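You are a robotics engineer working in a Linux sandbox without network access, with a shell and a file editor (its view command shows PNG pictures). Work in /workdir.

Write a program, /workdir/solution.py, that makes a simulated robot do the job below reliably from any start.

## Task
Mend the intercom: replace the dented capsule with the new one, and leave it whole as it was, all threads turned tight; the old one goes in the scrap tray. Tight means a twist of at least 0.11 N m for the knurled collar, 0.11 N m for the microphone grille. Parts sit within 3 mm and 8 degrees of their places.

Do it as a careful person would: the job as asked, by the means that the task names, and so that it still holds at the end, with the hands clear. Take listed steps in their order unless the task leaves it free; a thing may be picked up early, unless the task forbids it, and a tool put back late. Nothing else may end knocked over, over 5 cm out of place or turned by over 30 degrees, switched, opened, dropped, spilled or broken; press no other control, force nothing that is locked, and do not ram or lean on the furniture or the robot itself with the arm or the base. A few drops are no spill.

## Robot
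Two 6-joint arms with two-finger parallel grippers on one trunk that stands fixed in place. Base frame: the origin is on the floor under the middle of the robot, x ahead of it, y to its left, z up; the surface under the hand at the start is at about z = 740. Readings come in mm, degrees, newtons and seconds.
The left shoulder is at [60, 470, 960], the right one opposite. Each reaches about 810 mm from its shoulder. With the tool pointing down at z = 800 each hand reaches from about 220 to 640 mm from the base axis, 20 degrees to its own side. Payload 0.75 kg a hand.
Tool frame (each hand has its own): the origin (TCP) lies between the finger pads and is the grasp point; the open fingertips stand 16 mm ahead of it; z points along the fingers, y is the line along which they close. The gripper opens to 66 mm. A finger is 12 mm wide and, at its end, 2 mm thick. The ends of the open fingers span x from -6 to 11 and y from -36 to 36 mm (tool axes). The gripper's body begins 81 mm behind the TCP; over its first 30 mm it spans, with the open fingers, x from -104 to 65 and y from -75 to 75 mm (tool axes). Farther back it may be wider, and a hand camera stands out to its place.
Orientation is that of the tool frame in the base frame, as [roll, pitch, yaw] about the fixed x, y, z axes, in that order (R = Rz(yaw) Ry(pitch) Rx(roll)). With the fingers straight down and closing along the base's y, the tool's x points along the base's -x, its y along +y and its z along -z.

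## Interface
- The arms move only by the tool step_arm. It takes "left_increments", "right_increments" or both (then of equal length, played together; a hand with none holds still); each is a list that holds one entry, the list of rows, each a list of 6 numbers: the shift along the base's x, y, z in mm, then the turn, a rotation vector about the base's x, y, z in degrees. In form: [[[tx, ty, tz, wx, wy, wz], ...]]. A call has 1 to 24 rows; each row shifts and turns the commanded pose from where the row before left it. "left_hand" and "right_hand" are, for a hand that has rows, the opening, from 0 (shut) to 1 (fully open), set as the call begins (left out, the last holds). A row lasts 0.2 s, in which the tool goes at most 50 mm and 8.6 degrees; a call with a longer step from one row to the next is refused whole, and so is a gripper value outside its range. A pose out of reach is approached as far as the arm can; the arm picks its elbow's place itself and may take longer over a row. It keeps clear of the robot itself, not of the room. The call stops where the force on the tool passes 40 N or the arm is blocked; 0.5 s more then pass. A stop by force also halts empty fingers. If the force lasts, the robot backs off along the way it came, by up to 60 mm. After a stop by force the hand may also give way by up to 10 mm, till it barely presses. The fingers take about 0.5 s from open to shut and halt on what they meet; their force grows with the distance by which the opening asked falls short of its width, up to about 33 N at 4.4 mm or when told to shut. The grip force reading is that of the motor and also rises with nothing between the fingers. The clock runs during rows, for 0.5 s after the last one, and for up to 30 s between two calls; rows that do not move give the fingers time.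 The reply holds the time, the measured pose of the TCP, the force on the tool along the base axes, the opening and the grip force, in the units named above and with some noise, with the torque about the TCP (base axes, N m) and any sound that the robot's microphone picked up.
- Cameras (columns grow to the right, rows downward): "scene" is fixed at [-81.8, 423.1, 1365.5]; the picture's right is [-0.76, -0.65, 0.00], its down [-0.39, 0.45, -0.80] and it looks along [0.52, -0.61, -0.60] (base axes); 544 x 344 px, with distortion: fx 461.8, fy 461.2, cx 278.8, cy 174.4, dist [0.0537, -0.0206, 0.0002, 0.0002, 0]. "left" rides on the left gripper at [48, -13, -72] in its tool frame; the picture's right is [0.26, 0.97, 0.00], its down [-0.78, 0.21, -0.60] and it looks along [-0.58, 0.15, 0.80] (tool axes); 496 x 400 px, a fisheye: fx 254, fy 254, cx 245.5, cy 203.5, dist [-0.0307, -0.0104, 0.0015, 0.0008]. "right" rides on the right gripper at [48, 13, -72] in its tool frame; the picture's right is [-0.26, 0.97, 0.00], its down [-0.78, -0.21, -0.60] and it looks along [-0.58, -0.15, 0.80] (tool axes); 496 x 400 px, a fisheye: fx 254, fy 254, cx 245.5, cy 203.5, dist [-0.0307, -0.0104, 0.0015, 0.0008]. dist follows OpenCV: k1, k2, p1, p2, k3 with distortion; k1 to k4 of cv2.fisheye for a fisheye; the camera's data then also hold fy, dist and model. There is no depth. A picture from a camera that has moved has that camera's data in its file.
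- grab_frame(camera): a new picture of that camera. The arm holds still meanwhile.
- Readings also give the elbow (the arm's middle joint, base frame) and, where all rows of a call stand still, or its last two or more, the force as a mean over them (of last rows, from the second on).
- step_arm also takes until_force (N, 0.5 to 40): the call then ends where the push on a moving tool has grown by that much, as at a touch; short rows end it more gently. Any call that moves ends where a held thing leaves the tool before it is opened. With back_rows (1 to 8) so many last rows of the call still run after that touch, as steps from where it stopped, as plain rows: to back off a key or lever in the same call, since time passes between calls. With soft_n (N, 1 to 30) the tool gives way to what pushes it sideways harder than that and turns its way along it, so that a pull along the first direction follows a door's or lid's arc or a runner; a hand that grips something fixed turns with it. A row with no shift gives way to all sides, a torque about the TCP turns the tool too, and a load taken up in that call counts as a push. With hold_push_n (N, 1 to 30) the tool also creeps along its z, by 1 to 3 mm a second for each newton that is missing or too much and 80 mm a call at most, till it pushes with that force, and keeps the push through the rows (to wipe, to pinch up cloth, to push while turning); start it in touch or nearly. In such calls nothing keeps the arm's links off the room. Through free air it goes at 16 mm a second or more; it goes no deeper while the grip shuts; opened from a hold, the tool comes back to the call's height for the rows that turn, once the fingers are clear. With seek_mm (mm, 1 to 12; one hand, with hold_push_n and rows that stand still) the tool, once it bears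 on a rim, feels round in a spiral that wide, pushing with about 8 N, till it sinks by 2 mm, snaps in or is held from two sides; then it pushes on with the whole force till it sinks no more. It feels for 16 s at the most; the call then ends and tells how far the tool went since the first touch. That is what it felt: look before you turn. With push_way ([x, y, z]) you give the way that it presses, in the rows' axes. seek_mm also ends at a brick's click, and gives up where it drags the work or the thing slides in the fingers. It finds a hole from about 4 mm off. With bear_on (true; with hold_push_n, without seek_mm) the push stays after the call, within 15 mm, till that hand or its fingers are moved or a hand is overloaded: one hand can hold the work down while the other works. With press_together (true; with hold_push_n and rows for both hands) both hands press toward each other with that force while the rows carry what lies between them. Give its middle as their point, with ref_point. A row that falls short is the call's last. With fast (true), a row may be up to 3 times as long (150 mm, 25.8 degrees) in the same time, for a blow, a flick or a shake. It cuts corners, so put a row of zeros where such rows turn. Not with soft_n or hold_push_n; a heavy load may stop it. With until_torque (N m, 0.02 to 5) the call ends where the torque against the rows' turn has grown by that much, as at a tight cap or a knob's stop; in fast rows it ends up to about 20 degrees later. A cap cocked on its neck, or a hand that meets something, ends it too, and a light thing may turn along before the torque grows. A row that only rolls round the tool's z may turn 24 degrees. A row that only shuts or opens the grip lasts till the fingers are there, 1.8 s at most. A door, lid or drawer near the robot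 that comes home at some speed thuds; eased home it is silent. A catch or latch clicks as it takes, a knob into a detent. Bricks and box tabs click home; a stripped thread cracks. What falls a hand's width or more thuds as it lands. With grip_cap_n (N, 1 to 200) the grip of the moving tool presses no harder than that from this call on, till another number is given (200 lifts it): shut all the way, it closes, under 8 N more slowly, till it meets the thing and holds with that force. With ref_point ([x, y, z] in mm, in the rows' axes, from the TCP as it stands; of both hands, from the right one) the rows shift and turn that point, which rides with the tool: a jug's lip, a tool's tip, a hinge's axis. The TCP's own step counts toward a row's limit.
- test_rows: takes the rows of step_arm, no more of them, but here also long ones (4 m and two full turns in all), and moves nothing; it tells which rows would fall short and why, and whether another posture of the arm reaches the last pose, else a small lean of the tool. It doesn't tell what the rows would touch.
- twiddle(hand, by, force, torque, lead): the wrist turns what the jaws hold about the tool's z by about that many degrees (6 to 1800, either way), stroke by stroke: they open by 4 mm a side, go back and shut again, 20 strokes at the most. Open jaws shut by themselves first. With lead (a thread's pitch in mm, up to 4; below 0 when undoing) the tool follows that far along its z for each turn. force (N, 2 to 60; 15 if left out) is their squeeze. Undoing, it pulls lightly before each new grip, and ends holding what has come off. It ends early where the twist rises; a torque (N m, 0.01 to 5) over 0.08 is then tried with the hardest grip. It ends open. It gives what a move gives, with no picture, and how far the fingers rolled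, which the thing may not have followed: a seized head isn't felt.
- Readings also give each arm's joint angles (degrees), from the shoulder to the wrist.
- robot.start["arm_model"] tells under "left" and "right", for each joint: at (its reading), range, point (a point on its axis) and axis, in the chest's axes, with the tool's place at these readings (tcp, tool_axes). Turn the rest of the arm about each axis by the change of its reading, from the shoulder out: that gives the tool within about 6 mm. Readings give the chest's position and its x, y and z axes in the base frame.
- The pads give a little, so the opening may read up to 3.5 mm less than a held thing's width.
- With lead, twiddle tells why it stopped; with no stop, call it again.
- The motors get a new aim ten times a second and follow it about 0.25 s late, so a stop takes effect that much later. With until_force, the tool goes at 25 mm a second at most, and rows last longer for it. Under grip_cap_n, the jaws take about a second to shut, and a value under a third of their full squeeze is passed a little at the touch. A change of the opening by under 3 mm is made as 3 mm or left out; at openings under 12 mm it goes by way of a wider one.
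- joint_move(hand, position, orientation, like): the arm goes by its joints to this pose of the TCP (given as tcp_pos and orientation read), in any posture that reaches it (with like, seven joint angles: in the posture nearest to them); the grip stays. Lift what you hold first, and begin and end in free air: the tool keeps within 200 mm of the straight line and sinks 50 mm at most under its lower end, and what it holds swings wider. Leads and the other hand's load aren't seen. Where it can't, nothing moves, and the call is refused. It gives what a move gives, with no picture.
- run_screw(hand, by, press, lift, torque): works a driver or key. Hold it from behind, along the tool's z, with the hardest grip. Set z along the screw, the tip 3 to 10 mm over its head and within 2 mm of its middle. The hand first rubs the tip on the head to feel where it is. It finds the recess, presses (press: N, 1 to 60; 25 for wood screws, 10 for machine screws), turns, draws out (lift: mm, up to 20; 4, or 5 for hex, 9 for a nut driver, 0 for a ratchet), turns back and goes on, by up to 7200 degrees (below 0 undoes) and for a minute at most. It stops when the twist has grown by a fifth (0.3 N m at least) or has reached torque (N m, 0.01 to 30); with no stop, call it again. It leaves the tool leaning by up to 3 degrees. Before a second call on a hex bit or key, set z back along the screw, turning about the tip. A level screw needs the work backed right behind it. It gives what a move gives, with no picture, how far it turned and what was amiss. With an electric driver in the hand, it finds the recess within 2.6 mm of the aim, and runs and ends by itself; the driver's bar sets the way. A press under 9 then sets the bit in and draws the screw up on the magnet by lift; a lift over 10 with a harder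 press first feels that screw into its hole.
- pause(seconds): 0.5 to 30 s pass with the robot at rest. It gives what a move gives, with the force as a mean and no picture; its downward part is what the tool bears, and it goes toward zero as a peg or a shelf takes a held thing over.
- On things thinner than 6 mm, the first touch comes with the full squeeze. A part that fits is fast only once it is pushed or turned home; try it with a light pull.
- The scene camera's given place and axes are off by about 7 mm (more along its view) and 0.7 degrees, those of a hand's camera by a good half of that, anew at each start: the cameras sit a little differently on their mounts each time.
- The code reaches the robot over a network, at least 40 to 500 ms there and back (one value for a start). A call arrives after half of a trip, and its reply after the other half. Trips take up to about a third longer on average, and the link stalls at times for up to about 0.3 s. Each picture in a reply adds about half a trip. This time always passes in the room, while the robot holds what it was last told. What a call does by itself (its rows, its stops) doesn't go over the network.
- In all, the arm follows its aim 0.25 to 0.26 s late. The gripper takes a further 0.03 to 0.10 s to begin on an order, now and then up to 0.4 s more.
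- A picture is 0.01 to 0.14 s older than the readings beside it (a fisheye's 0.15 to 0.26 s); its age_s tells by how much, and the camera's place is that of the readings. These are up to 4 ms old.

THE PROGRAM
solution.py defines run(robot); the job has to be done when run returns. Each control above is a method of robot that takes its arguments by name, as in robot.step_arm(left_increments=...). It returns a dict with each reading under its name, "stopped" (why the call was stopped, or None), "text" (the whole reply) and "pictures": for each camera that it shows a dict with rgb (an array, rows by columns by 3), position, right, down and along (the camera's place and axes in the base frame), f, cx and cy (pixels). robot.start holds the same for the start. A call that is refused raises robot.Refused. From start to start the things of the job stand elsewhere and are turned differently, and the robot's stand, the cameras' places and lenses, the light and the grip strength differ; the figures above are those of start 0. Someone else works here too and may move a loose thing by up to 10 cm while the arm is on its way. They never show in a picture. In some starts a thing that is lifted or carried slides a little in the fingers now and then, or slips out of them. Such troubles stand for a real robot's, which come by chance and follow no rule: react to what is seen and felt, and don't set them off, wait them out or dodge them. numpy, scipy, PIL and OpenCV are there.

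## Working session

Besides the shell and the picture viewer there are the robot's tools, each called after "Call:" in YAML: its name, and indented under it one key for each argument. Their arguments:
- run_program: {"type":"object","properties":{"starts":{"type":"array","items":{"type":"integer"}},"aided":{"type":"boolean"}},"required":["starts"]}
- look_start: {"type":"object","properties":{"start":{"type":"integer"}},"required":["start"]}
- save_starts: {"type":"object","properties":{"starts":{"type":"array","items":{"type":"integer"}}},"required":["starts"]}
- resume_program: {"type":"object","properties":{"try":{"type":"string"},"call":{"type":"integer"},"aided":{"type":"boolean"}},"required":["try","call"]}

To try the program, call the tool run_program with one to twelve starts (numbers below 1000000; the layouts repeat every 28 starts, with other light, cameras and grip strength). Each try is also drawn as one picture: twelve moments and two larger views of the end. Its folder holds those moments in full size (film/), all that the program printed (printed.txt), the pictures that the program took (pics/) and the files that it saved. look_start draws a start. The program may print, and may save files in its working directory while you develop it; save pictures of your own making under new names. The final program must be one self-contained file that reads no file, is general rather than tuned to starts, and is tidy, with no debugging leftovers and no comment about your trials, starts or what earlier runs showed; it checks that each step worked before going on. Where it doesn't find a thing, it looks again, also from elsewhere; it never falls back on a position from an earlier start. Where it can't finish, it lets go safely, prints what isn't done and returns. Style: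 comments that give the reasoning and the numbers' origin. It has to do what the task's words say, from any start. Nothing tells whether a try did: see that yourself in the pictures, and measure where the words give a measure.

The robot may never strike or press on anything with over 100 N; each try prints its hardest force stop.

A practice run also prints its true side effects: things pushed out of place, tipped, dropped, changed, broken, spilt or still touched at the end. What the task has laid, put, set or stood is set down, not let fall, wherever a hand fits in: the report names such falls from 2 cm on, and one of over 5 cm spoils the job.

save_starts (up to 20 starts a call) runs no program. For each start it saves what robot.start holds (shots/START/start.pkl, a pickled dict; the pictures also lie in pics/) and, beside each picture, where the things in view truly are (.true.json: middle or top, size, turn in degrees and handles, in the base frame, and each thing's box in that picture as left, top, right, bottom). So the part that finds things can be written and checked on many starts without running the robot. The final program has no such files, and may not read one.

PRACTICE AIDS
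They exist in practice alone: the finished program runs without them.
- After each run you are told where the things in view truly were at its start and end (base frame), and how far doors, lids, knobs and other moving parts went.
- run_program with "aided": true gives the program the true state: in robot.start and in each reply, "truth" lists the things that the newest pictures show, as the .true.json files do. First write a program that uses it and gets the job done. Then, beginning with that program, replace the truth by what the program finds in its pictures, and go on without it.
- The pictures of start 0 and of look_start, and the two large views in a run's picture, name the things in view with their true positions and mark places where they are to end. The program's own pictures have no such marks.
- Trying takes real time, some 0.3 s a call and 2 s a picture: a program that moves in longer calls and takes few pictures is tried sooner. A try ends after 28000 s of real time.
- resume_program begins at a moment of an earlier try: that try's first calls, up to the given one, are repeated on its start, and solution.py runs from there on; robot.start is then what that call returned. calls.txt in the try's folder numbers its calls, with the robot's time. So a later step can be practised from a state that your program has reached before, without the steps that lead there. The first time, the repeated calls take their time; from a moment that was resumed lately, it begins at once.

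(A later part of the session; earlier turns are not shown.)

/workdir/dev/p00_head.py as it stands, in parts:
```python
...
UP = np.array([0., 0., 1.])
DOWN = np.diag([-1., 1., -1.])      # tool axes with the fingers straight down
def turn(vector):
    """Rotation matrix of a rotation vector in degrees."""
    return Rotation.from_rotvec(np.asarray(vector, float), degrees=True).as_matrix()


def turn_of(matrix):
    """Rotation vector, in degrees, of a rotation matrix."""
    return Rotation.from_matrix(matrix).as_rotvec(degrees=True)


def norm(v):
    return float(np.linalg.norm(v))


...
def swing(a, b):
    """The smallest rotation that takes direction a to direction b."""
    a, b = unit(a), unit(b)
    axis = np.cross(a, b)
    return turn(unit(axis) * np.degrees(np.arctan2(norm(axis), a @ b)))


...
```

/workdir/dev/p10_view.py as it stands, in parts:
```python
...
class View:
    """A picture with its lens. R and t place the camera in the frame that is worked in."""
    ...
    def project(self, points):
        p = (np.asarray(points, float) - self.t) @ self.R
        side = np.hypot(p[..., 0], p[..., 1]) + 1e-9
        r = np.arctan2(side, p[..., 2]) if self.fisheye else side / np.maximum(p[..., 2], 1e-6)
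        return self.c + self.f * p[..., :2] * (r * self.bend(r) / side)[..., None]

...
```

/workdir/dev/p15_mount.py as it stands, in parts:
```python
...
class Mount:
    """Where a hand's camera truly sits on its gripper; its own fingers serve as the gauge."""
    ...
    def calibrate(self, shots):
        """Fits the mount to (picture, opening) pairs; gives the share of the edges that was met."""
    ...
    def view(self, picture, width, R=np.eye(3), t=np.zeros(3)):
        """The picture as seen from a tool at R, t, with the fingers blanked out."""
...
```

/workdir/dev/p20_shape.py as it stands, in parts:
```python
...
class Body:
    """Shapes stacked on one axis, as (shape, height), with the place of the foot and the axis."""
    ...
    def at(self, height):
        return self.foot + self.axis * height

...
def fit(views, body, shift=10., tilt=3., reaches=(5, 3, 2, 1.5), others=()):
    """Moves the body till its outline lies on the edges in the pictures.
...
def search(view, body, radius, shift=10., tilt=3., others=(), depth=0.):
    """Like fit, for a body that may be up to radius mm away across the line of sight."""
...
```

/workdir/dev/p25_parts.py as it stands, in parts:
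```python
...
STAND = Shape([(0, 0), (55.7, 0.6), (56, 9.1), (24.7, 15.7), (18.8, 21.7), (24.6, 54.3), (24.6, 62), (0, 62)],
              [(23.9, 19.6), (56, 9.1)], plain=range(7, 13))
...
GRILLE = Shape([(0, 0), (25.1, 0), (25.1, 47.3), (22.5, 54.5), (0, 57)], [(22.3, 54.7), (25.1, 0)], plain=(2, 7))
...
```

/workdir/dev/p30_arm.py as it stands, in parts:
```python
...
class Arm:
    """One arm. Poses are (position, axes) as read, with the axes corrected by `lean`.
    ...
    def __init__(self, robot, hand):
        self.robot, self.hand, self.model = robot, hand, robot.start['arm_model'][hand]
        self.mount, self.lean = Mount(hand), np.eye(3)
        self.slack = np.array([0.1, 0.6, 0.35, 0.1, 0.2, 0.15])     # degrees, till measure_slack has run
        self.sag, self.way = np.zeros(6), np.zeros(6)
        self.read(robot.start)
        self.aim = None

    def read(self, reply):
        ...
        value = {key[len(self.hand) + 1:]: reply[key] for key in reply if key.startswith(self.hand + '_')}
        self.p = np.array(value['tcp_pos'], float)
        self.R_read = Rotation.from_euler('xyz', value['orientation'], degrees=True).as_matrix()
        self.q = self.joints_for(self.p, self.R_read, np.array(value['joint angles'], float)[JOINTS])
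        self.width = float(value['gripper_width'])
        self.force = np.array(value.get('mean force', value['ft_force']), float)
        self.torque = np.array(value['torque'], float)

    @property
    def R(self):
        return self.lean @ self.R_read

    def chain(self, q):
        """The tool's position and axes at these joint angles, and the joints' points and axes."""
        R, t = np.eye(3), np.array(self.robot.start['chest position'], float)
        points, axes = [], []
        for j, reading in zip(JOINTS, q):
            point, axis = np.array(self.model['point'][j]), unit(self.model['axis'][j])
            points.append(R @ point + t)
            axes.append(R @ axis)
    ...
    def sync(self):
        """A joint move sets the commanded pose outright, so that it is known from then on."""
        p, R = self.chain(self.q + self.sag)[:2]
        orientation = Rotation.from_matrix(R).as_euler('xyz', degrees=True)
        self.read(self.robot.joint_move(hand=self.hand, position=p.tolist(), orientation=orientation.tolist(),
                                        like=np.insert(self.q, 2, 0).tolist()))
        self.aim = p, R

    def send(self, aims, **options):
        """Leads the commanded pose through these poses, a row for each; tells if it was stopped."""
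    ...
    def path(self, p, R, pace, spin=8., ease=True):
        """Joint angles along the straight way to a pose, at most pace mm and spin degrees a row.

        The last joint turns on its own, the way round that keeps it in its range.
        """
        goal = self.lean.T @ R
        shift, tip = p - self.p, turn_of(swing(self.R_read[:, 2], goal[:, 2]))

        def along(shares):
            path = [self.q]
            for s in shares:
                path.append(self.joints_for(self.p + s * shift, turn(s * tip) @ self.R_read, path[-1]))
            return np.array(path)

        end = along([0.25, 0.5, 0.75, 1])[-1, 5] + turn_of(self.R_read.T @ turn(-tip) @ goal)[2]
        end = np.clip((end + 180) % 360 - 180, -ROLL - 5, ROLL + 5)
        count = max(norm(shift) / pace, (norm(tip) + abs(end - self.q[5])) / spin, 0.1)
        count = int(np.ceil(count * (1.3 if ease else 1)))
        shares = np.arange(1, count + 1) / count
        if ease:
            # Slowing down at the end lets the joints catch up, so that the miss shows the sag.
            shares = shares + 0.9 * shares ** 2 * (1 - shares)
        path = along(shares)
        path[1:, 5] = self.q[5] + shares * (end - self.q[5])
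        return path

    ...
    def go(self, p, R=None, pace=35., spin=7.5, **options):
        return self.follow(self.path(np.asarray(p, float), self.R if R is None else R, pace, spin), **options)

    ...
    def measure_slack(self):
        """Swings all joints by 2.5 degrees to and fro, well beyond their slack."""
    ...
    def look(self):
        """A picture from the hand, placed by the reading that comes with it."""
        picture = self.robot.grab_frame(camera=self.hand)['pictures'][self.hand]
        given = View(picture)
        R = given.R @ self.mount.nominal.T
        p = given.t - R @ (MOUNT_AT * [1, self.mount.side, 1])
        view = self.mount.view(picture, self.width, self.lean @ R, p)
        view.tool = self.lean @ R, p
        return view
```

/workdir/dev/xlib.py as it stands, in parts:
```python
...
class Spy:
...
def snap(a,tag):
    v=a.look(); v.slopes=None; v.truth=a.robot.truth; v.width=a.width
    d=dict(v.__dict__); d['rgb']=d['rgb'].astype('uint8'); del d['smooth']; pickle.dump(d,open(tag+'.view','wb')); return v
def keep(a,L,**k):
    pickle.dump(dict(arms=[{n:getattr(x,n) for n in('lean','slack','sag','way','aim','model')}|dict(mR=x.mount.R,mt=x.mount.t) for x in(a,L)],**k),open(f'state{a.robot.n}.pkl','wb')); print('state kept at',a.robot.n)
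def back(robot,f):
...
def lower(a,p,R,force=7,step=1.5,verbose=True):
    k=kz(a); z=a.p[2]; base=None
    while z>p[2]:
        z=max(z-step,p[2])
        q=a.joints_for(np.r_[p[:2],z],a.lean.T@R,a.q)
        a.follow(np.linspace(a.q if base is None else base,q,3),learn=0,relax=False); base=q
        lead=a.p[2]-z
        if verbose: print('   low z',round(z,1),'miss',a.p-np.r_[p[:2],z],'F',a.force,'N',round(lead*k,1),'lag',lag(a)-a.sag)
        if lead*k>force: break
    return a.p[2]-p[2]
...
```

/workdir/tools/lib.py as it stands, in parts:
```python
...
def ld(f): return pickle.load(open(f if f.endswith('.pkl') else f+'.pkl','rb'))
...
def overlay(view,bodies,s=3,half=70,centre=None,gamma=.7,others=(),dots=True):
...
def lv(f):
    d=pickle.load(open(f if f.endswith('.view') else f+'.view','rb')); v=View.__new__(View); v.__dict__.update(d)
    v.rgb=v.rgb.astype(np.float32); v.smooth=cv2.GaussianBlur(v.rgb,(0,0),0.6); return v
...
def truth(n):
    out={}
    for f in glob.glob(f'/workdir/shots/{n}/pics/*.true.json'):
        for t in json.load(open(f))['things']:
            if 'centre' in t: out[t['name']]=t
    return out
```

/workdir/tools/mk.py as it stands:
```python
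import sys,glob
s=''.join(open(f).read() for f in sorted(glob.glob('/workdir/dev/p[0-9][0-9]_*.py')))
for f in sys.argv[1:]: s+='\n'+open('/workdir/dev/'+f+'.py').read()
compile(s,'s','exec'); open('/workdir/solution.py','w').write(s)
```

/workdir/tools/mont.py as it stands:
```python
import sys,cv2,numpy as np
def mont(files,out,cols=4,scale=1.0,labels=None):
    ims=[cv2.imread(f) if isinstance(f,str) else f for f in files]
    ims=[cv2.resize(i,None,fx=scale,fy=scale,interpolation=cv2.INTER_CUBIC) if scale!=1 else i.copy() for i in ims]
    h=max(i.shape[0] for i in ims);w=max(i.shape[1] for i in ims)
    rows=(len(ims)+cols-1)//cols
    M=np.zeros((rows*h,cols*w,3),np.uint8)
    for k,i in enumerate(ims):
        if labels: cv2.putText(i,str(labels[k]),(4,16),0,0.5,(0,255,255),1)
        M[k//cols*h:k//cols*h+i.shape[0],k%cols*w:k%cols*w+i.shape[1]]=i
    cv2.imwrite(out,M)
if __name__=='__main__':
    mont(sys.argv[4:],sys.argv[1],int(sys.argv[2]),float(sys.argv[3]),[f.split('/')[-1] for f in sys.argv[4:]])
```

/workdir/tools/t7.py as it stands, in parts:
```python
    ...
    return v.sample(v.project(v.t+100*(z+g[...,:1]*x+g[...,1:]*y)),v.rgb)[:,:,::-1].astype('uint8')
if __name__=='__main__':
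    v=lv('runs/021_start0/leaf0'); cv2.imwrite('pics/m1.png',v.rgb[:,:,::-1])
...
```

```bash
cd /workdir
python3 - <<'E'
import sys; sys.path.insert(0,'tools')
from lib import *
for n in range(28,40):
    A,B=truth(n),truth(n-28); print(n,[(np.array(A[k]['centre'])-B[k]['centre']).tolist() for k in ('intercom microphone','new capsule','scrap tray') if k in A and k in B], ld(f'shots/{n}/start')['right_tcp_pos'],ld(f'shots/{n}/start')['left_tcp_pos'])
d=ld('shots/0/start'); print(d['arm_model']['right']['range'],d['arm_model']['right']['point'])
P=np.array([ld(f'shots/{n}/start')['right_tcp_pos'] for n in range(40)]); print(P.min(0),P.max(0))
P=np.array([ld(f'shots/{n}/start')['left_tcp_pos'] for n in range(40)]); print(P.min(0),P.max(0))
print({tuple(np.round(ld(f'shots/{n}/start')['chest position'],-1)) for n in range(40)})
# chroma
def chroma(v):
    c=np.log(cv2.GaussianBlur(v.rgb,(0,0),1)+6); return np.stack([c[...,0]-c[...,1],c[...,2]-c[...,1]],-1),c.mean(2)
for n in (0,1,4,5,9,13,17,20,22,30,37):
    d=ld(f'shots/{n}/start'); v=View(d['pictures']['right']); ch,li=chroma(v); ok=~v.hidden&(li>np.log(60)); w=np.median(ch[ok],0); ch=ch-w
    u,vv=ch[...,0],ch[...,1]; L=li-np.median(li[ok]); ok=~v.hidden&(li>np.log(25)); ok[230:]=False
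    out=[]
    for name,m in (('blue',(vv-u>.3)&(vv>.1)&(u>-.6)),('red',u>.7),('green',(u<-.2)&(vv<0)&(u>-.7))):
        m=m&ok; lab,k=ndimage.label(m); 
        if k: m=lab==1+np.argmax(np.bincount(lab.ravel())[1:]); out.append((name,np.median(ch[m],0),round(float(np.median(L[m])),2)))
    print(n,w,out)
E
```

```text
28 [[0.0, 0.0, 0.0], [0.0, 0.0, 0.0], [0.0, 0.0, 0.0]] [311.9, -166.0, 1077.6] [339.8, 94.2, 973.7]
29 [[1.0, 0.0, 0.0], [0.0, 0.0, 0.0], [0.0, 0.0, 0.0]] [412.2, -330.9, 1031.1] [339.5, 96.3, 1024.8]
30 [[0.0, 0.0, 0.0], [0.0, 0.0, 0.0], [0.0, 1.0, 0.0]] [380.4, -395.0, 1001.5] [288.3, 2.8, 1033.0]
31 [[0.0, 0.0, 0.0], [0.0, 0.0, 0.0], [0.0, 0.0, 0.0]] [454.5, -388.3, 1031.0] [344.5, 72.6, 1008.8]
32 [[0.0, 0.0, 0.0], [0.0, 0.0, 0.0], [0.0, 0.0, 0.0]] [340.0, -341.2, 1084.0] [287.3, -13.6, 1007.0]
33 [[0.0, 0.0, 0.0], [0.0, 0.0, 0.0], [0.0, 1.0, 0.0]] [375.8, -179.7, 974.9] [339.3, 96.5, 1027.1]
34 [[0.0, 0.0, 0.0], [0.0, 0.0, 0.0], [0.0, 0.0, 0.0]] [402.5, -267.1, 1036.4] [340.0, 93.6, 973.9]
35 [[0.0, 0.0, 0.0], [0.0, 0.0, 0.0], [0.0, 0.0, 0.0]] [284.3, -430.3, 1092.4] [284.5, -46.9, 975.4]
36 [[0.0, 0.0, 0.0], [0.0, 0.0, 0.0], [0.0, 0.0, 0.0]] [287.5, -382.9, 1083.8] [285.3, -32.7, 972.4]
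37 [[0.0, 0.0, 0.0], [0.0, 0.0, 0.0], [0.0, 0.0, 0.0]] [332.6, -253.4, 1049.2] [345.8, 66.9, 1000.8]
38 [[0.0, 0.0, 0.0], [0.0, 0.0, 0.0], [0.0, 0.0, 0.0]] [407.4, -281.6, 995.6] [345.2, 67.4, 973.6]
39 [[0.0, 0.0, 0.0], [0.0, 0.0, 0.0], [0.0, 0.0, 0.0]] [362.7, -286.7, 1027.5] [347.3, 60.2, 1024.3]
[[-175.0, 175.0], [-104.0, 70.0], [0.0, 0.0], [2.0, 178.0], [-175.0, 175.0], [-105.0, 126.0], [-175.0, 175.0]] [[60.0, -470.0, -48.0], [60.0, -470.0, 0.0], [60.0, -470.0, 0.0], [153.8, -385.3, 278.5], [300.8, -252.5, 251.3], [374.4, -186.2, 237.7], [373.2, -187.3, 133.0]]
[ 284.3 -453.   974.9] [ 454.5  -81.3 1103.2]
[275.6 -46.9 972. ] [ 390.9  162.4 1081.6]
{(np.float64(0.0), np.float64(0.0), np.float64(960.0))}
0 [ 0.09 -0.23] [('blue', array([-0.15,  0.22], dtype=float32), -0.66), ('red', array([ 0.98, -0.04], dtype=float32), -0.56), ('green', array([-0.25, -0.15], dtype=float32), -0.74)]
1 [ 0.05 -0.14] [('blue', array([-0.16,  0.22], dtype=float32), -0.75), ('red', array([ 0.99, -0.03], dtype=float32), -0.66), ('green', array([-0.26, -0.14], dtype=float32), -0.63)]
4 [ 0.05 -0.2 ] [('blue', array([-0.16,  0.22], dtype=float32), -0.65), ('red', array([ 1.01, -0.04], dtype=float32), -0.66), ('green', array([-0.26, -0.14], dtype=float32), -0.48)]
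5 [ 0.09 -0.21] [('blue', array([-0.16,  0.22], dtype=float32), -0.77), ('red', array([ 1.03, -0.06], dtype=float32), -0.73), ('green', array([-0.25, -0.16], dtype=float32), -0.72)]
9 [ 0.04 -0.22] [('blue', array([-0.16,  0.23], dtype=float32), -0.75), ('red', array([ 1.09, -0.07], dtype=float32), -0.82), ('green', array([-0.25, -0.15], dtype=float32), -0.59)]
13 [ 0.09 -0.17] [('blue', array([-0.15,  0.22], dtype=float32), -0.64), ('red', array([ 1.  , -0.04], dtype=float32), -0.61), ('green', array([-0.25, -0.15], dtype=float32), -0.59)]
17 [ 0.05 -0.19] [('blue', array([-0.17,  0.24], dtype=float32), -0.67), ('red', array([ 1.01, -0.04], dtype=float32), -0.58), ('green', array([-0.25, -0.14], dtype=float32), -0.43)]
20 [ 0.1  -0.17] [('blue', array([-0.16,  0.23], dtype=float32), -0.55), ('red', array([ 1.1 , -0.08], dtype=float32), -0.66), ('green', array([-0.26, -0.14], dtype=float32), -0.42)]
22 [ 0.1  -0.21] [('blue', array([-0.15,  0.21], dtype=float32), -0.67), ('red', array([ 1.02, -0.05], dtype=float32), -0.81), ('green', array([-0.25, -0.14], dtype=float32), -0.52)]
30 [ 0.1  -0.21] [('blue', array([-0.16,  0.23], dtype=float32), -0.7), ('red', array([0.75, 0.04], dtype=float32), -0.86), ('green', array([-0.25, -0.14], dtype=float32), -0.46)]
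37 [ 0.02 -0.18] [('blue', array([-0.15,  0.21], dtype=float32), -0.65), ('red', array([ 1.04, -0.06], dtype=float32), -0.77), ('green', array([-0.25, -0.15], dtype=float32), -0.58)]
```

```bash
cd /workdir; cp -r dev dev_old1; python3 - <<'E'
import re
f='dev/p30_arm.py'; s=open(f).read()
s=s.replace("""        self.mount, self.lean = Mount(hand), np.eye(3)
""","""        self.mount, self.tilt = Mount(hand), np.zeros(3)
        self.shoulder = np.array(self.model['point'][1]) + robot.start['chest position']
""")
s=s.replace("""    @property
    def R(self):
        return self.lean @ self.R_read
""","""    def bearing(self, p):
        \"\"\"The turn about the vertical that takes the base's x to the way from the shoulder to p.\"\"\"
        return turn(UP * np.degrees(np.arctan2(p[1] - self.shoulder[1], p[0] - self.shoulder[0])))

    def lean(self, p):
        \"\"\"How the tool truly leans from its reading. That stems from the joints, so it swings with the arm.\"\"\"
        return turn(self.bearing(p) @ self.tilt)

    @property
    def R(self):
        return self.lean(self.p) @ self.R_read
""")
s=s.replace("goal = self.lean.T @ R","goal = self.lean(p).T @ R")
s=s.replace("""        view = self.mount.view(picture, self.width, self.lean @ R, p)
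        view.tool = self.lean @ R, p
""","""        view = self.mount.view(picture, self.width, self.lean(p) @ R, p)
        view.tool = self.lean(p) @ R, p
""")
open(f,'w').write(s)
f='dev/xlib.py'; s=open(f).read()
s=s.replace("('lean','slack'","('tilt','slack'").replace("a.lean.T@R","a.lean(p).T@R")
s=s.replace("v.width=a.width\n","v.width=a.width; v.q=a.q; v.R_read=a.lean(v.tool[1]).T@v.tool[0]; v.mount=a.mount.R,a.mount.t; v.tilt=a.tilt\n")
open(f,'w').write(s)
E
cat > dev/x14.py <<'E'
def near(a,p,far=585):
    w=p+UP*200-a.shoulder; r=norm(w[:2]); m=np.sqrt(far**2-w[2]**2)
    return p-np.r_[w[:2],0]*max(0,1-m/r)
def run(robot):
    robot=Spy(robot)
    L=Arm(robot,'left'); a=Arm(robot,'right')
    print('mount',a.mount.calibrate([(robot.start['pictures']['right'],66.)]))
    T={t['name']:t for t in robot.start['truth'] if 'centre' in t}
    L.sync(); L.go([260,420,1070],DOWN)
    a.sync()
    for k,p in enumerate(([370,-400,1010],[370,-170,1010],[310,10,1010])):
        a.go(p,DOWN); a.send([a.aim]); snap(a,f's{k}'); T.update({t['name']:t for t in robot.truth if 'centre' in t})
    m=np.array(T['intercom microphone']['centre'],float); m[2]=740
    R=a.bearing(m)@DOWN
    a.go(near(a,m+UP*200+20*R[:,0],560),R); a.measure_slack(); print('slack',a.slack,'sag',a.sag)
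    mic=Body([(STAND,0),(GRILLE,62)],m)
    for h,rad,back_ in ((200,30,20),(160,8,10),(150,3,0)):
        a.go(near(a,mic.at(h)+back_*R[:,0]),R); a.send([a.aim]); v=snap(a,f'a{h}')
        mic=search(v,mic,rad,depth=rad/2); mic=fit(v,mic); print(mic.foot-m,mic.axis*57.3,round(mic.support,2))
        E=swing(mic.axis,UP); a.tilt=a.bearing(a.p).T@turn_of(E@a.lean(a.p)); mic=Body(mic.stack,v.tool[1]+E@(mic.foot-v.tool[1]))
    print('tilt',a.tilt,'mic',mic.foot-m); keep(a,L,foot=mic.foot,T=T)
    for tag,name,h in (('b','capsule board',150),('c','new capsule',110)):
        c=np.array(T[name]['centre'],float); c[2]=740
        a.go(np.r_[a.p[:2],900]); a.go(c+UP*160-[25,0,0],DOWN); a.go(c+UP*h-[25,0,0],DOWN); a.send([a.aim]); snap(a,tag)
E
python3 tools/mk.py xlib x14
```

```text
(no output)
```

Call:
run_program:
  starts: [1,4,5,6,9,12,13,15,17,19,23,26]
  aided: true

```text
start 1: the program ran to its end; ended at 56 s after 38 calls; force stops 0; side effects: none; picture: runs/043_start1/film.png
truly, at the start (base frame, mm): intercom microphone middle [366.0, -116.0, 778.0], turned -90.0 degrees; new capsule middle [405.0, -291.0, 764.0], turned 58.0 degrees; microphone grille middle [366.0, -116.0, 831.0], turned -90.0 degrees; scrap tray top [431.0, 114.0, 744.0], turned -68.0 degrees; scrap tray middle [431.0, 114.0, 751.0], turned -68.0 degrees; capsule board middle [411.0, -267.0, 748.0], turned -102.0 degrees; intercom leaflet middle [675.0, -35.0, 873.0], turned -103.0 degrees
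truly, at the end (base frame, mm): intercom microphone middle [366.0, -116.0, 778.0], turned -90.0 degrees; new capsule middle [405.0, -291.0, 764.0], turned 58.0 degrees; microphone grille middle [366.0, -116.0, 831.0], turned -90.0 degrees; scrap tray top [431.0, 114.0, 744.0], turned -68.0 degrees; capsule board middle [411.0, -267.0, 748.0], turned -102.0 degrees; intercom leaflet middle [675.0, -35.0, 873.0], turned -103.0 degrees; scrap tray middle [431.0, 114.0, 751.0], turned -68.0 degrees
mount 0.9929577464788732
slack [0.14 0.75 0.43 0.2  0.16 0.08] sag [-0.01 -1.01 -0.42 -0.04  0.    0.  ]
[ 4.87 -9.87 -1.86] [-0.56  2.18 57.26] 0.89
[ 3.25 -1.88 -1.32] [-0.14 -0.13 57.3 ] 0.88
[ 2.65 -1.94 -1.19] [ 0.02 -0.03 57.3 ] 0.89
tilt [ 1.83 -1.09 -0.  ] mic [ 2.71 -2.02 -1.19]
state kept at 28

start 4: the program ran to its end; ended at 66 s after 38 calls; force stops 0; side effects: none; picture: runs/043_start4/film.png
truly, at the start (base frame, mm): intercom microphone middle [388.0, -207.0, 778.0], turned -109.0 degrees; new capsule middle [372.0, -431.0, 752.0], turned 176.0 degrees; microphone grille middle [388.0, -207.0, 831.0], turned -109.0 degrees; scrap tray top [414.0, 4.0, 744.0], turned -117.0 degrees; scrap tray middle [414.0, 4.0, 751.0], turned -117.0 degrees; capsule board middle [402.0, -359.0, 748.0], turned -99.0 degrees; intercom leaflet middle [621.0, -125.0, 873.0], turned -85.0 degrees
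truly, at the end (base frame, mm): intercom microphone middle [388.0, -207.0, 778.0], turned -109.0 degrees; new capsule middle [372.0, -431.0, 752.0], turned 176.0 degrees; microphone grille middle [388.0, -207.0, 831.0], turned -109.0 degrees; scrap tray top [414.0, 4.0, 744.0], turned -117.0 degrees; capsule board middle [402.0, -359.0, 748.0], turned -99.0 degrees; intercom leaflet middle [621.0, -125.0, 873.0], turned -85.0 degrees; t-shirt middle [548.0, 305.0, 751.0], its own corners (two of the hem, then the upper outer ends) [[705.0, 351.0, 749.0], [705.0, 259.0, 750.0], [603.0, 205.0, 750.0], [603.0, 406.0, 750.0]], the middle of its top edge [731.0, 305.0, 742.0], 29% lying open
mount 0.9436619718309859
slack [0.11 0.72 0.42 0.17 0.28 0.05] sag [ 0.06 -0.96 -0.35  0.01  0.01  0.11]
[  1.98 -19.77  -1.85] [ 0.26  4.29 57.14] 0.91
[ 3.83 -4.36 -0.53] [-0.22 -0.05 57.3 ] 0.9
[ 3.3  -4.68 -0.74] [ 0.03 -0.03 57.3 ] 0.91
tilt [ 3.24 -2.7  -0.01] mic [ 3.38 -4.75 -0.74]
state kept at 28

start 5: the program ran to its end; ended at 68 s after 38 calls; force stops 0; side effects: none; picture: runs/043_start5/film.png
truly, at the start (base frame, mm): intercom microphone middle [362.0, -67.0, 778.0], turned -66.0 degrees; new capsule middle [533.0, -323.0, 752.0], turned 55.0 degrees; microphone grille middle [362.0, -67.0, 831.0], turned -66.0 degrees; scrap tray top [428.0, 132.0, 744.0], turned -100.0 degrees; scrap tray middle [428.0, 132.0, 751.0], turned -100.0 degrees; capsule board middle [458.0, -310.0, 748.0], turned -95.0 degrees; intercom leaflet middle [647.0, -157.0, 873.0], turned -91.0 degrees
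truly, at the end (base frame, mm): intercom microphone middle [362.0, -67.0, 778.0], turned -66.0 degrees; new capsule middle [533.0, -323.0, 752.0], turned 55.0 degrees; microphone grille middle [362.0, -67.0, 831.0], turned -66.0 degrees; scrap tray top [428.0, 132.0, 744.0], turned -100.0 degrees; capsule board middle [458.0, -310.0, 748.0], turned -95.0 degrees; intercom leaflet middle [647.0, -157.0, 873.0], turned -91.0 degrees
mount 1.0
slack [0.1  0.8  0.43 0.14 0.17 0.19] sag [-0.04 -1.07 -0.46  0.01 -0.06  0.01]
[-2.01 10.63  1.97] [-0.03 -1.74 57.27] 0.92
[-1.66  4.48  1.04] [-0.16 -0.04 57.3 ] 0.92
[-2.08  4.34  1.19] [-0.01  0.01 57.3 ] 0.91
tilt [-0.9   1.54  0.  ] mic [-2.12  4.37  1.19]
state kept at 28

start 6: the program ran to its end; ended at 61 s after 38 calls; force stops 0; side effects: none; picture: runs/043_start6/film.png
truly, at the start (base frame, mm): intercom microphone middle [334.0, -69.0, 778.0], turned -96.0 degrees; new capsule middle [375.0, -189.0, 752.0], turned 1.0 degrees; microphone grille middle [334.0, -69.0, 831.0], turned -96.0 degrees; scrap tray top [371.0, 122.0, 744.0], turned -83.0 degrees; scrap tray middle [371.0, 122.0, 751.0], turned -83.0 degrees; intercom leaflet middle [614.0, -12.0, 873.0], turned -99.0 degrees; capsule board middle [397.0, -263.0, 748.0], turned -79.0 degrees; t-shirt middle [548.0, 405.0, 751.0], its own corners (two of the hem, then the upper outer ends) [[705.0, 450.0, 749.0], [705.0, 358.0, 750.0], [603.0, 305.0, 750.0], [603.0, 506.0, 750.0]], the middle of its top edge [731.0, 405.0, 742.0], 29% lying open
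truly, at the end (base frame, mm): intercom microphone middle [334.0, -69.0, 778.0], turned -96.0 degrees; new capsule middle [375.0, -189.0, 752.0], turned 1.0 degrees; microphone grille middle [334.0, -69.0, 831.0], turned -96.0 degrees; scrap tray top [371.0, 122.0, 744.0], turned -83.0 degrees; capsule board middle [397.0, -263.0, 748.0], turned -79.0 degrees; intercom leaflet middle [614.0, -12.0, 873.0], turned -99.0 degrees; scrap tray middle [371.0, 122.0, 751.0], turned -83.0 degrees; t-shirt middle [548.0, 405.0, 751.0], its own corners (two of the hem, then the upper outer ends) [[705.0, 450.0, 749.0], [705.0, 358.0, 750.0], [603.0, 305.0, 750.0], [603.0, 506.0, 750.0]], the middle of its top edge [731.0, 405.0, 742.0], 29% lying open
mount 0.9647887323943662
slack [0.12 0.83 0.27 0.18 0.1  0.19] sag [ 0.01 -0.93 -0.57 -0.01 -0.   -0.05]
[ 7.36 -0.43 -0.19] [-1.99  0.86 57.26] 0.91
[ 0.33  3.11 -0.13] [-0.07 -0.15 57.3 ] 0.92
[-0.22  3.08 -0.24] [ 0.03 -0.01 57.3 ] 0.91
tilt [ 2.08  0.55 -0.  ] mic [-0.15  3.06 -0.24]
state kept at 28

start 9: the program ran to its end; ended at 73 s after 38 calls; force stops 0; side effects: none; picture: runs/043_start9/film.png
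truly, at the start (base frame, mm): intercom microphone middle [382.0, -130.0, 778.0], turned -64.0 degrees; new capsule middle [387.0, -344.0, 752.0], turned 82.0 degrees; microphone grille middle [382.0, -130.0, 831.0], turned -64.0 degrees; scrap tray top [462.0, 66.0, 744.0], turned -89.0 degrees; scrap tray middle [462.0, 66.0, 751.0], turned -89.0 degrees; capsule board middle [460.0, -360.0, 748.0], turned -90.0 degrees; intercom leaflet middle [661.0, -214.0, 873.0], turned -95.0 degrees; t-shirt middle [598.0, 305.0, 751.0], its own corners (two of the hem, then the upper outer ends) [[755.0, 350.0, 749.0], [755.0, 258.0, 750.0], [653.0, 205.0, 750.0], [653.0, 406.0, 750.0]], the middle of its top edge [781.0, 305.0, 742.0], 29% lying open
truly, at the end (base frame, mm): intercom microphone middle [382.0, -130.0, 778.0], turned -64.0 degrees; new capsule middle [387.0, -344.0, 752.0], turned 82.0 degrees; microphone grille middle [382.0, -130.0, 831.0], turned -64.0 degrees; scrap tray top [462.0, 66.0, 744.0], turned -89.0 degrees; capsule board middle [460.0, -360.0, 748.0], turned -90.0 degrees; intercom leaflet middle [661.0, -214.0, 873.0], turned -95.0 degrees; scrap tray middle [462.0, 66.0, 751.0], turned -89.0 degrees
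mount 0.9788732394366197
slack [0.14 0.77 0.32 0.06 0.16 0.13] sag [-0.04 -0.87 -0.64  0.07  0.15  0.04]
[ 6.54 -1.84  0.37] [-1.84  1.23 57.26] 0.92
[0.09 3.38 0.11] [-0.07 -0.12 57.3 ] 0.93
[-0.26  3.15  0.29] [ 0.03 -0.01 57.3 ] 0.92
tilt [ 2.11  0.5  -0.  ] mic [-0.18  3.11  0.29]
state kept at 28

start 12: the program ran to its end; ended at 55 s after 38 calls; force stops 0; side effects: none; picture: runs/043_start12/film.png
truly, at the start (base frame, mm): intercom microphone middle [340.0, -56.0, 778.0], turned -65.0 degrees; new capsule middle [334.0, -243.0, 752.0], turned -36.0 degrees; microphone grille middle [340.0, -56.0, 831.0], turned -65.0 degrees; scrap tray top [559.0, 3.0, 744.0], turned -162.0 degrees; capsule board middle [269.0, -284.0, 748.0], turned -128.0 degrees; scrap tray middle [559.0, 3.0, 751.0], turned -162.0 degrees; intercom leaflet middle [624.0, -246.0, 873.0], turned -139.0 degrees
truly, at the end (base frame, mm): intercom microphone middle [340.0, -56.0, 778.0], turned -65.0 degrees; new capsule middle [334.0, -243.0, 752.0], turned -36.0 degrees; microphone grille middle [340.0, -56.0, 831.0], turned -65.0 degrees; scrap tray top [559.0, 3.0, 744.0], turned -162.0 degrees; capsule board middle [269.0, -284.0, 748.0], turned -128.0 degrees; intercom leaflet middle [624.0, -246.0, 873.0], turned -139.0 degrees; scrap tray middle [559.0, 3.0, 751.0], turned -162.0 degrees
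mount 0.8802816901408451
slack [0.16 0.82 0.29 0.07 0.1  0.1 ] sag [ 0.02 -0.99 -0.51 -0.02 -0.05  0.11]
[ -3.12 -11.34   0.99] [ 1.92  1.01 57.26] 0.92
[ 3.66 -7.12  1.65] [-0.07  0.01 57.3 ] 0.93
[ 2.93 -6.61  1.64] [-0.02  0.04 57.3 ] 0.92
tilt [-0.95 -1.89 -0.  ] mic [ 2.88 -6.52  1.64]
state kept at 28

start 13: the program ran to its end; ended at 58 s after 38 calls; force stops 0; side effects: none; picture: runs/043_start13/film.png
truly, at the start (base frame, mm): intercom microphone middle [337.0, -92.0, 778.0], turned -102.0 degrees; new capsule middle [520.0, -207.0, 752.0], turned -60.0 degrees; microphone grille middle [337.0, -92.0, 831.0], turned -102.0 degrees; scrap tray top [468.0, 167.0, 744.0], turned -62.0 degrees; capsule board middle [444.0, -246.0, 748.0], turned -89.0 degrees; scrap tray middle [468.0, 167.0, 751.0], turned -62.0 degrees; intercom leaflet middle [677.0, -54.0, 873.0], turned -96.0 degrees
truly, at the end (base frame, mm): intercom microphone middle [337.0, -92.0, 778.0], turned -102.0 degrees; new capsule middle [520.0, -207.0, 752.0], turned -60.0 degrees; microphone grille middle [337.0, -92.0, 831.0], turned -102.0 degrees; scrap tray top [468.0, 167.0, 744.0], turned -62.0 degrees; capsule board middle [444.0, -246.0, 748.0], turned -89.0 degrees; intercom leaflet middle [677.0, -54.0, 873.0], turned -96.0 degrees; scrap tray middle [468.0, 167.0, 751.0], turned -62.0 degrees
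mount 0.9929577464788732
slack [0.13 0.79 0.4  0.18 0.27 0.21] sag [ 0.05 -1.09 -0.46  0.01 -0.08  0.14]
[ 2.48 -9.98 -0.45] [-0.01  1.98 57.27] 0.91
[ 2.4  -3.86  0.16] [ 0.1  -0.04 57.3 ] 0.91
[ 2.97 -4.29  0.23] [ 0.08 -0.05 57.3 ] 0.93
tilt [ 0.97 -1.63  0.  ] mic [ 3.18 -4.42  0.23]
state kept at 28

start 15: the program ran to its end; ended at 56 s after 38 calls; force stops 0; side effects: none; picture: runs/043_start15/film.png
truly, at the start (base frame, mm): intercom microphone middle [345.0, -91.0, 778.0], turned -41.0 degrees; new capsule middle [384.0, -234.0, 752.0], turned -111.0 degrees; microphone grille middle [345.0, -91.0, 831.0], turned -41.0 degrees; scrap tray top [448.0, 155.0, 744.0], turned -119.0 degrees; scrap tray middle [448.0, 155.0, 751.0], turned -119.0 degrees; capsule board middle [458.0, -250.0, 748.0], turned -83.0 degrees; intercom leaflet middle [662.0, -98.0, 873.0], turned -95.0 degrees
truly, at the end (base frame, mm): intercom microphone middle [345.0, -91.0, 778.0], turned -41.0 degrees; new capsule middle [384.0, -234.0, 752.0], turned -111.0 degrees; microphone grille middle [345.0, -91.0, 831.0], turned -41.0 degrees; scrap tray top [448.0, 155.0, 744.0], turned -119.0 degrees; capsule board middle [458.0, -250.0, 748.0], turned -83.0 degrees; intercom leaflet middle [662.0, -98.0, 873.0], turned -95.0 degrees; scrap tray middle [448.0, 155.0, 751.0], turned -119.0 degrees
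mount 0.9929577464788732
slack [0.16 0.77 0.5  0.17 0.33 0.07] sag [-0.02 -1.18 -0.34  0.06 -0.06  0.11]
[11.66 -8.25 -0.77] [-2.55  2.3  57.2 ] 0.9
[ 2.58  1.93 -0.13] [-0.2  -0.37 57.3 ] 0.9
[1.58 1.43 0.07] [ 0.02  0.03 57.3 ] 0.92
tilt [ 3.36  0.08 -0.01] mic [1.64 1.51 0.07]
state kept at 28

start 17: the program ran to its end; ended at 55 s after 38 calls; force stops 0; side effects: none; picture: runs/043_start17/film.png
truly, at the start (base frame, mm): intercom microphone middle [433.0, -110.0, 778.0], turned -147.0 degrees; new capsule middle [504.0, -258.0, 755.0], turned -46.0 degrees; microphone grille middle [433.0, -110.0, 831.0], turned -147.0 degrees; scrap tray top [437.0, 67.0, 744.0], turned -99.0 degrees; scrap tray middle [437.0, 67.0, 751.0], turned -99.0 degrees; capsule board middle [464.0, -304.0, 748.0], turned -104.0 degrees; intercom leaflet middle [672.0, -69.0, 873.0], turned -100.0 degrees
truly, at the end (base frame, mm): intercom microphone middle [433.0, -110.0, 778.0], turned -147.0 degrees; new capsule middle [504.0, -258.0, 755.0], turned -46.0 degrees; microphone grille middle [433.0, -110.0, 831.0], turned -147.0 degrees; scrap tray top [437.0, 67.0, 744.0], turned -99.0 degrees; capsule board middle [464.0, -304.0, 748.0], turned -104.0 degrees; intercom leaflet middle [672.0, -69.0, 873.0], turned -100.0 degrees; scrap tray middle [437.0, 67.0, 751.0], turned -99.0 degrees
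mount 0.9859154929577465
slack [0.18 1.03 0.22 0.09 0.21 0.16] sag [ 0.02 -1.21 -0.41 -0.01  0.04 -0.07]
[-7.02  7.17  1.03] [ 1.49 -2.08 57.24] 0.9
[-0.85  0.35  1.37] [-0.15 -0.09 57.3 ] 0.9
[-1.13  0.11  0.98] [ 0.    0.04 57.3 ] 0.91
tilt [-2.46  0.51  0.  ] mic [-1.13  0.22  0.98]
state kept at 28

start 19: the program ran to its end; ended at 58 s after 38 calls; force stops 0; side effects: none; picture: runs/043_start19/film.png
truly, at the start (base frame, mm): intercom microphone middle [325.0, -155.0, 778.0], turned -40.0 degrees; new capsule middle [483.0, -286.0, 752.0], turned 176.0 degrees; microphone grille middle [325.0, -155.0, 831.0], turned -40.0 degrees; scrap tray top [443.0, 75.0, 744.0], turned -72.0 degrees; scrap tray middle [443.0, 75.0, 751.0], turned -72.0 degrees; capsule board middle [435.0, -344.0, 748.0], turned -123.0 degrees; intercom leaflet middle [661.0, -201.0, 873.0], turned -99.0 degrees
truly, at the end (base frame, mm): intercom microphone middle [325.0, -155.0, 778.0], turned -40.0 degrees; new capsule middle [483.0, -286.0, 752.0], turned 176.0 degrees; microphone grille middle [325.0, -155.0, 831.0], turned -40.0 degrees; scrap tray top [443.0, 75.0, 744.0], turned -72.0 degrees; capsule board middle [435.0, -344.0, 748.0], turned -123.0 degrees; intercom leaflet middle [661.0, -201.0, 873.0], turned -99.0 degrees; scrap tray middle [443.0, 75.0, 751.0], turned -72.0 degrees
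mount 0.971830985915493
slack [0.05 0.81 0.32 0.14 0.13 0.16] sag [-0.02 -0.86 -0.45 -0.08 -0.02  0.09]
[-9.86  0.    1.25] [ 2.44 -0.84 57.24] 0.91
[-0.62 -2.21  1.8 ] [-0.12 -0.19 57.3 ] 0.96
[-0.48 -3.01  2.03] [-0.05  0.01 57.3 ] 0.94
tilt [-2.4  -0.68  0.01] mic [-0.61 -2.99  2.03]
state kept at 28

start 23: the program ran to its end; ended at 56 s after 38 calls; force stops 0; side effects: none; picture: runs/043_start23/film.png
truly, at the start (base frame, mm): intercom microphone middle [460.0, -42.0, 778.0], turned -112.0 degrees; new capsule middle [435.0, -236.0, 763.0], turned -37.0 degrees; microphone grille middle [460.0, -42.0, 831.0], turned -112.0 degrees; scrap tray top [472.0, 158.0, 744.0], turned -107.0 degrees; scrap tray middle [472.0, 158.0, 751.0], turned -107.0 degrees; capsule board middle [419.0, -265.0, 748.0], turned -78.0 degrees; intercom leaflet middle [663.0, -25.0, 873.0], turned -92.0 degrees
truly, at the end (base frame, mm): intercom microphone middle [460.0, -42.0, 778.0], turned -112.0 degrees; new capsule middle [435.0, -236.0, 763.0], turned -37.0 degrees; microphone grille middle [460.0, -42.0, 831.0], turned -112.0 degrees; scrap tray top [472.0, 158.0, 744.0], turned -107.0 degrees; capsule board middle [419.0, -265.0, 748.0], turned -78.0 degrees; intercom leaflet middle [663.0, -25.0, 873.0], turned -92.0 degrees; scrap tray middle [472.0, 158.0, 751.0], turned -107.0 degrees
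mount 0.9154929577464789
slack [0.14 0.85 0.49 0.12 0.34 0.24] sag [ 0.07 -1.29 -0.43  0.01  0.01  0.  ]
[-0.46  8.76  2.53] [-0.09 -1.88 57.27] 0.91
[-1.08  2.71  2.08] [-0.03 -0.02 57.3 ] 0.86
[-1.22  2.75  2.13] [ 0.01 -0.06 57.3 ] 0.91
tilt [-1.25  1.51  0.  ] mic [-1.18  2.58  2.12]
state kept at 28

start 26: the program ran to its end; ended at 58 s after 38 calls; force stops 0; side effects: none; picture: runs/043_start26/film.png
truly, at the start (base frame, mm): intercom microphone middle [347.0, 4.0, 778.0], turned -168.0 degrees; new capsule middle [392.0, -171.0, 763.0], turned 8.0 degrees; microphone grille middle [347.0, 4.0, 831.0], turned -168.0 degrees; scrap tray top [375.0, 229.0, 744.0], turned -105.0 degrees; capsule board middle [425.0, -202.0, 748.0], turned -88.0 degrees; scrap tray middle [375.0, 229.0, 751.0], turned -105.0 degrees; intercom leaflet middle [611.0, -88.0, 873.0], turned -96.0 degrees
truly, at the end (base frame, mm): intercom microphone middle [347.0, 4.0, 778.0], turned -168.0 degrees; new capsule middle [392.0, -171.0, 763.0], turned 8.0 degrees; microphone grille middle [347.0, 4.0, 831.0], turned -168.0 degrees; scrap tray top [375.0, 229.0, 744.0], turned -105.0 degrees; capsule board middle [425.0, -202.0, 748.0], turned -88.0 degrees; intercom leaflet middle [611.0, -88.0, 873.0], turned -96.0 degrees; scrap tray middle [375.0, 229.0, 751.0], turned -105.0 degrees; t-shirt middle [548.0, 455.0, 751.0], its own corners (two of the hem, then the upper outer ends) [[705.0, 500.0, 749.0], [705.0, 408.0, 750.0], [603.0, 355.0, 750.0], [603.0, 556.0, 750.0]], the middle of its top edge [731.0, 455.0, 742.0], 29% lying open
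mount 0.9859154929577465
slack [0.12 0.87 0.34 0.18 0.21 0.13] sag [ 0.02 -1.18 -0.43 -0.01 -0.11  0.04]
[ 2.83  4.44 -0.03] [-1.37 -0.3  57.28] 0.91
[-1.49  3.17 -0.46] [-0.06  0.06 57.3 ] 0.92
[-1.02  3.18 -0.38] [-0.   -0.02 57.3 ] 0.91
tilt [1.09 0.95 0.  ] mic [-1.02  3.13 -0.38]
state kept at 28
```

```bash
cd /workdir; cat > tools/an5.py <<'E'
from lib import *
def repose(v,R,p):
    v.R,v.t=R@v.mount[0],R@v.mount[1]+p; v.tool=R,p; return v
def load(n,tag,run='043',mode='az'):
    S=ld(f'/workdir/runs/{run}_start{n}/state28'); v=lv(f'/workdir/runs/{run}_start{n}/{tag}'); tilt=S['arms'][0]['tilt']; p=v.tool[1]
    q=p if mode=='az' else S['foot']
    B=turn(UP*np.degrees(np.arctan2(q[1]+470,q[0]-60)))
    return repose(v,turn(B@tilt)@v.R_read,p),S
STARTS=(1,4,5,6,9,12,13,15,17,19,23,26)
if __name__=='__main__':
  for n in STARTS:
    out=''
    for mode in('az','fix'):
        for tag in('s0','s1','s2'):
            v,S=load(n,tag,mode=mode); b=search(v,Body([(STAND,0),(GRILLE,62)],S['foot']),15,tilt=1); b=fit(v,b,tilt=1)
            out+=f' {np.round(b.foot-S["foot"]).astype(int)}'.ljust(15)
        out+='|'
    print(n,np.round(S['arms'][0]['tilt'][:2],1),out)
E
cd tools; python3 an5.py
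```

```text
1 [ 1.8 -1.1]  [-1  1 -1]     [ 0 -1  0]     [-2 -3 -2]    | [-8  1 -1]     [-1 -2  0]     [ 0 -2 -2]    |
4 [ 3.2 -2.7]  [-5  2  1]     [-1  0 -2]     [-2 -3 -6]    | [-14   4   2]  [ 1  0 -2]     [ 7 -2 -5]    |
5 [-0.9  1.5]  [ 0  0 -3]     [-2 -1  0]     [-1  0  0]    | [ 4 -4 -4]     [-1 -1  0]     [-2  0  0]    |
6 [2.1 0.5]  [ 3 -2 -3]     [ 1 -2  0]     [-3 -1 -1]    | [ -2  -6 -11]  [ 0 -4 -1]     [-3  0 -1]    |
9 [2.1 0.5]  [ 0 -4 -1]     [ 0 -2  0]     [-4 -2 -2]    | [-4 -8 -5]     [ 0 -3  0]     [-3  0 -3]    |
12 [-0.9 -1.9]  [15  4  1]     [ 5  1 -1]     [-3 -3  0]    | [14  8 12]     [4 3 0]        [-2 -4  0]    |
13 [ 1.  -1.6]  [-26  -1  -4]  [-7 -4  0]     [12  3  0]    | [-31   1  -1]  [-9 -4  0]     [13  3  0]    |
15 [3.4 0.1]  [ 8 -5 -4]     [ 4 -3 -2]     [-7 -4 -1]    | [ -1 -11 -11]  [ 2 -5 -2]     [-6 -2 -1]    |
17 [-2.5  0.5]  [0 3 0]        [-3  0  0]     [ 1  0 -2]    | [6 4 3]        [-3  0  0]     [-1 -3 -2]    |
19 [-2.4 -0.7]  [-9  3 -2]     [-3 -1  0]     [ 8 -1 -1]    | [-4  8  3]     [-2  0  0]     [ 7 -4  1]    |
23 [-1.3  1.5]  [11 -3 -4]     [ 2 -3 -1]     [-2 -3  0]    | [15 -5 -4]     [ 3 -3 -1]     [-5 -3 -2]    |
26 [1.1 1. ]  [0 0 0]        [-9 -2  1]     [-1  1 -1]    | [0 0 0]        [-9 -3  0]     [-1  2 -1]    |
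```

```bash
cd /workdir
cat > tools/an6.py <<'E'
from an5 import *
ims=[]
for n in STARTS:
    v,S=load(n,'c'); c=np.array(S['T']['new capsule']['centre'],float)+S['foot']-np.r_[S['T']['intercom microphone']['centre'][:2],740]
    ims.append(overlay(v,[],3,50,centre=v.project(c),gamma=.7))
os.remove('/workdir/pics/m1.png'); mont(ims,'/workdir/pics/m1.png',6,labels=STARTS)
E
cd tools; python3 an6.py
```

```text
(no output)
```

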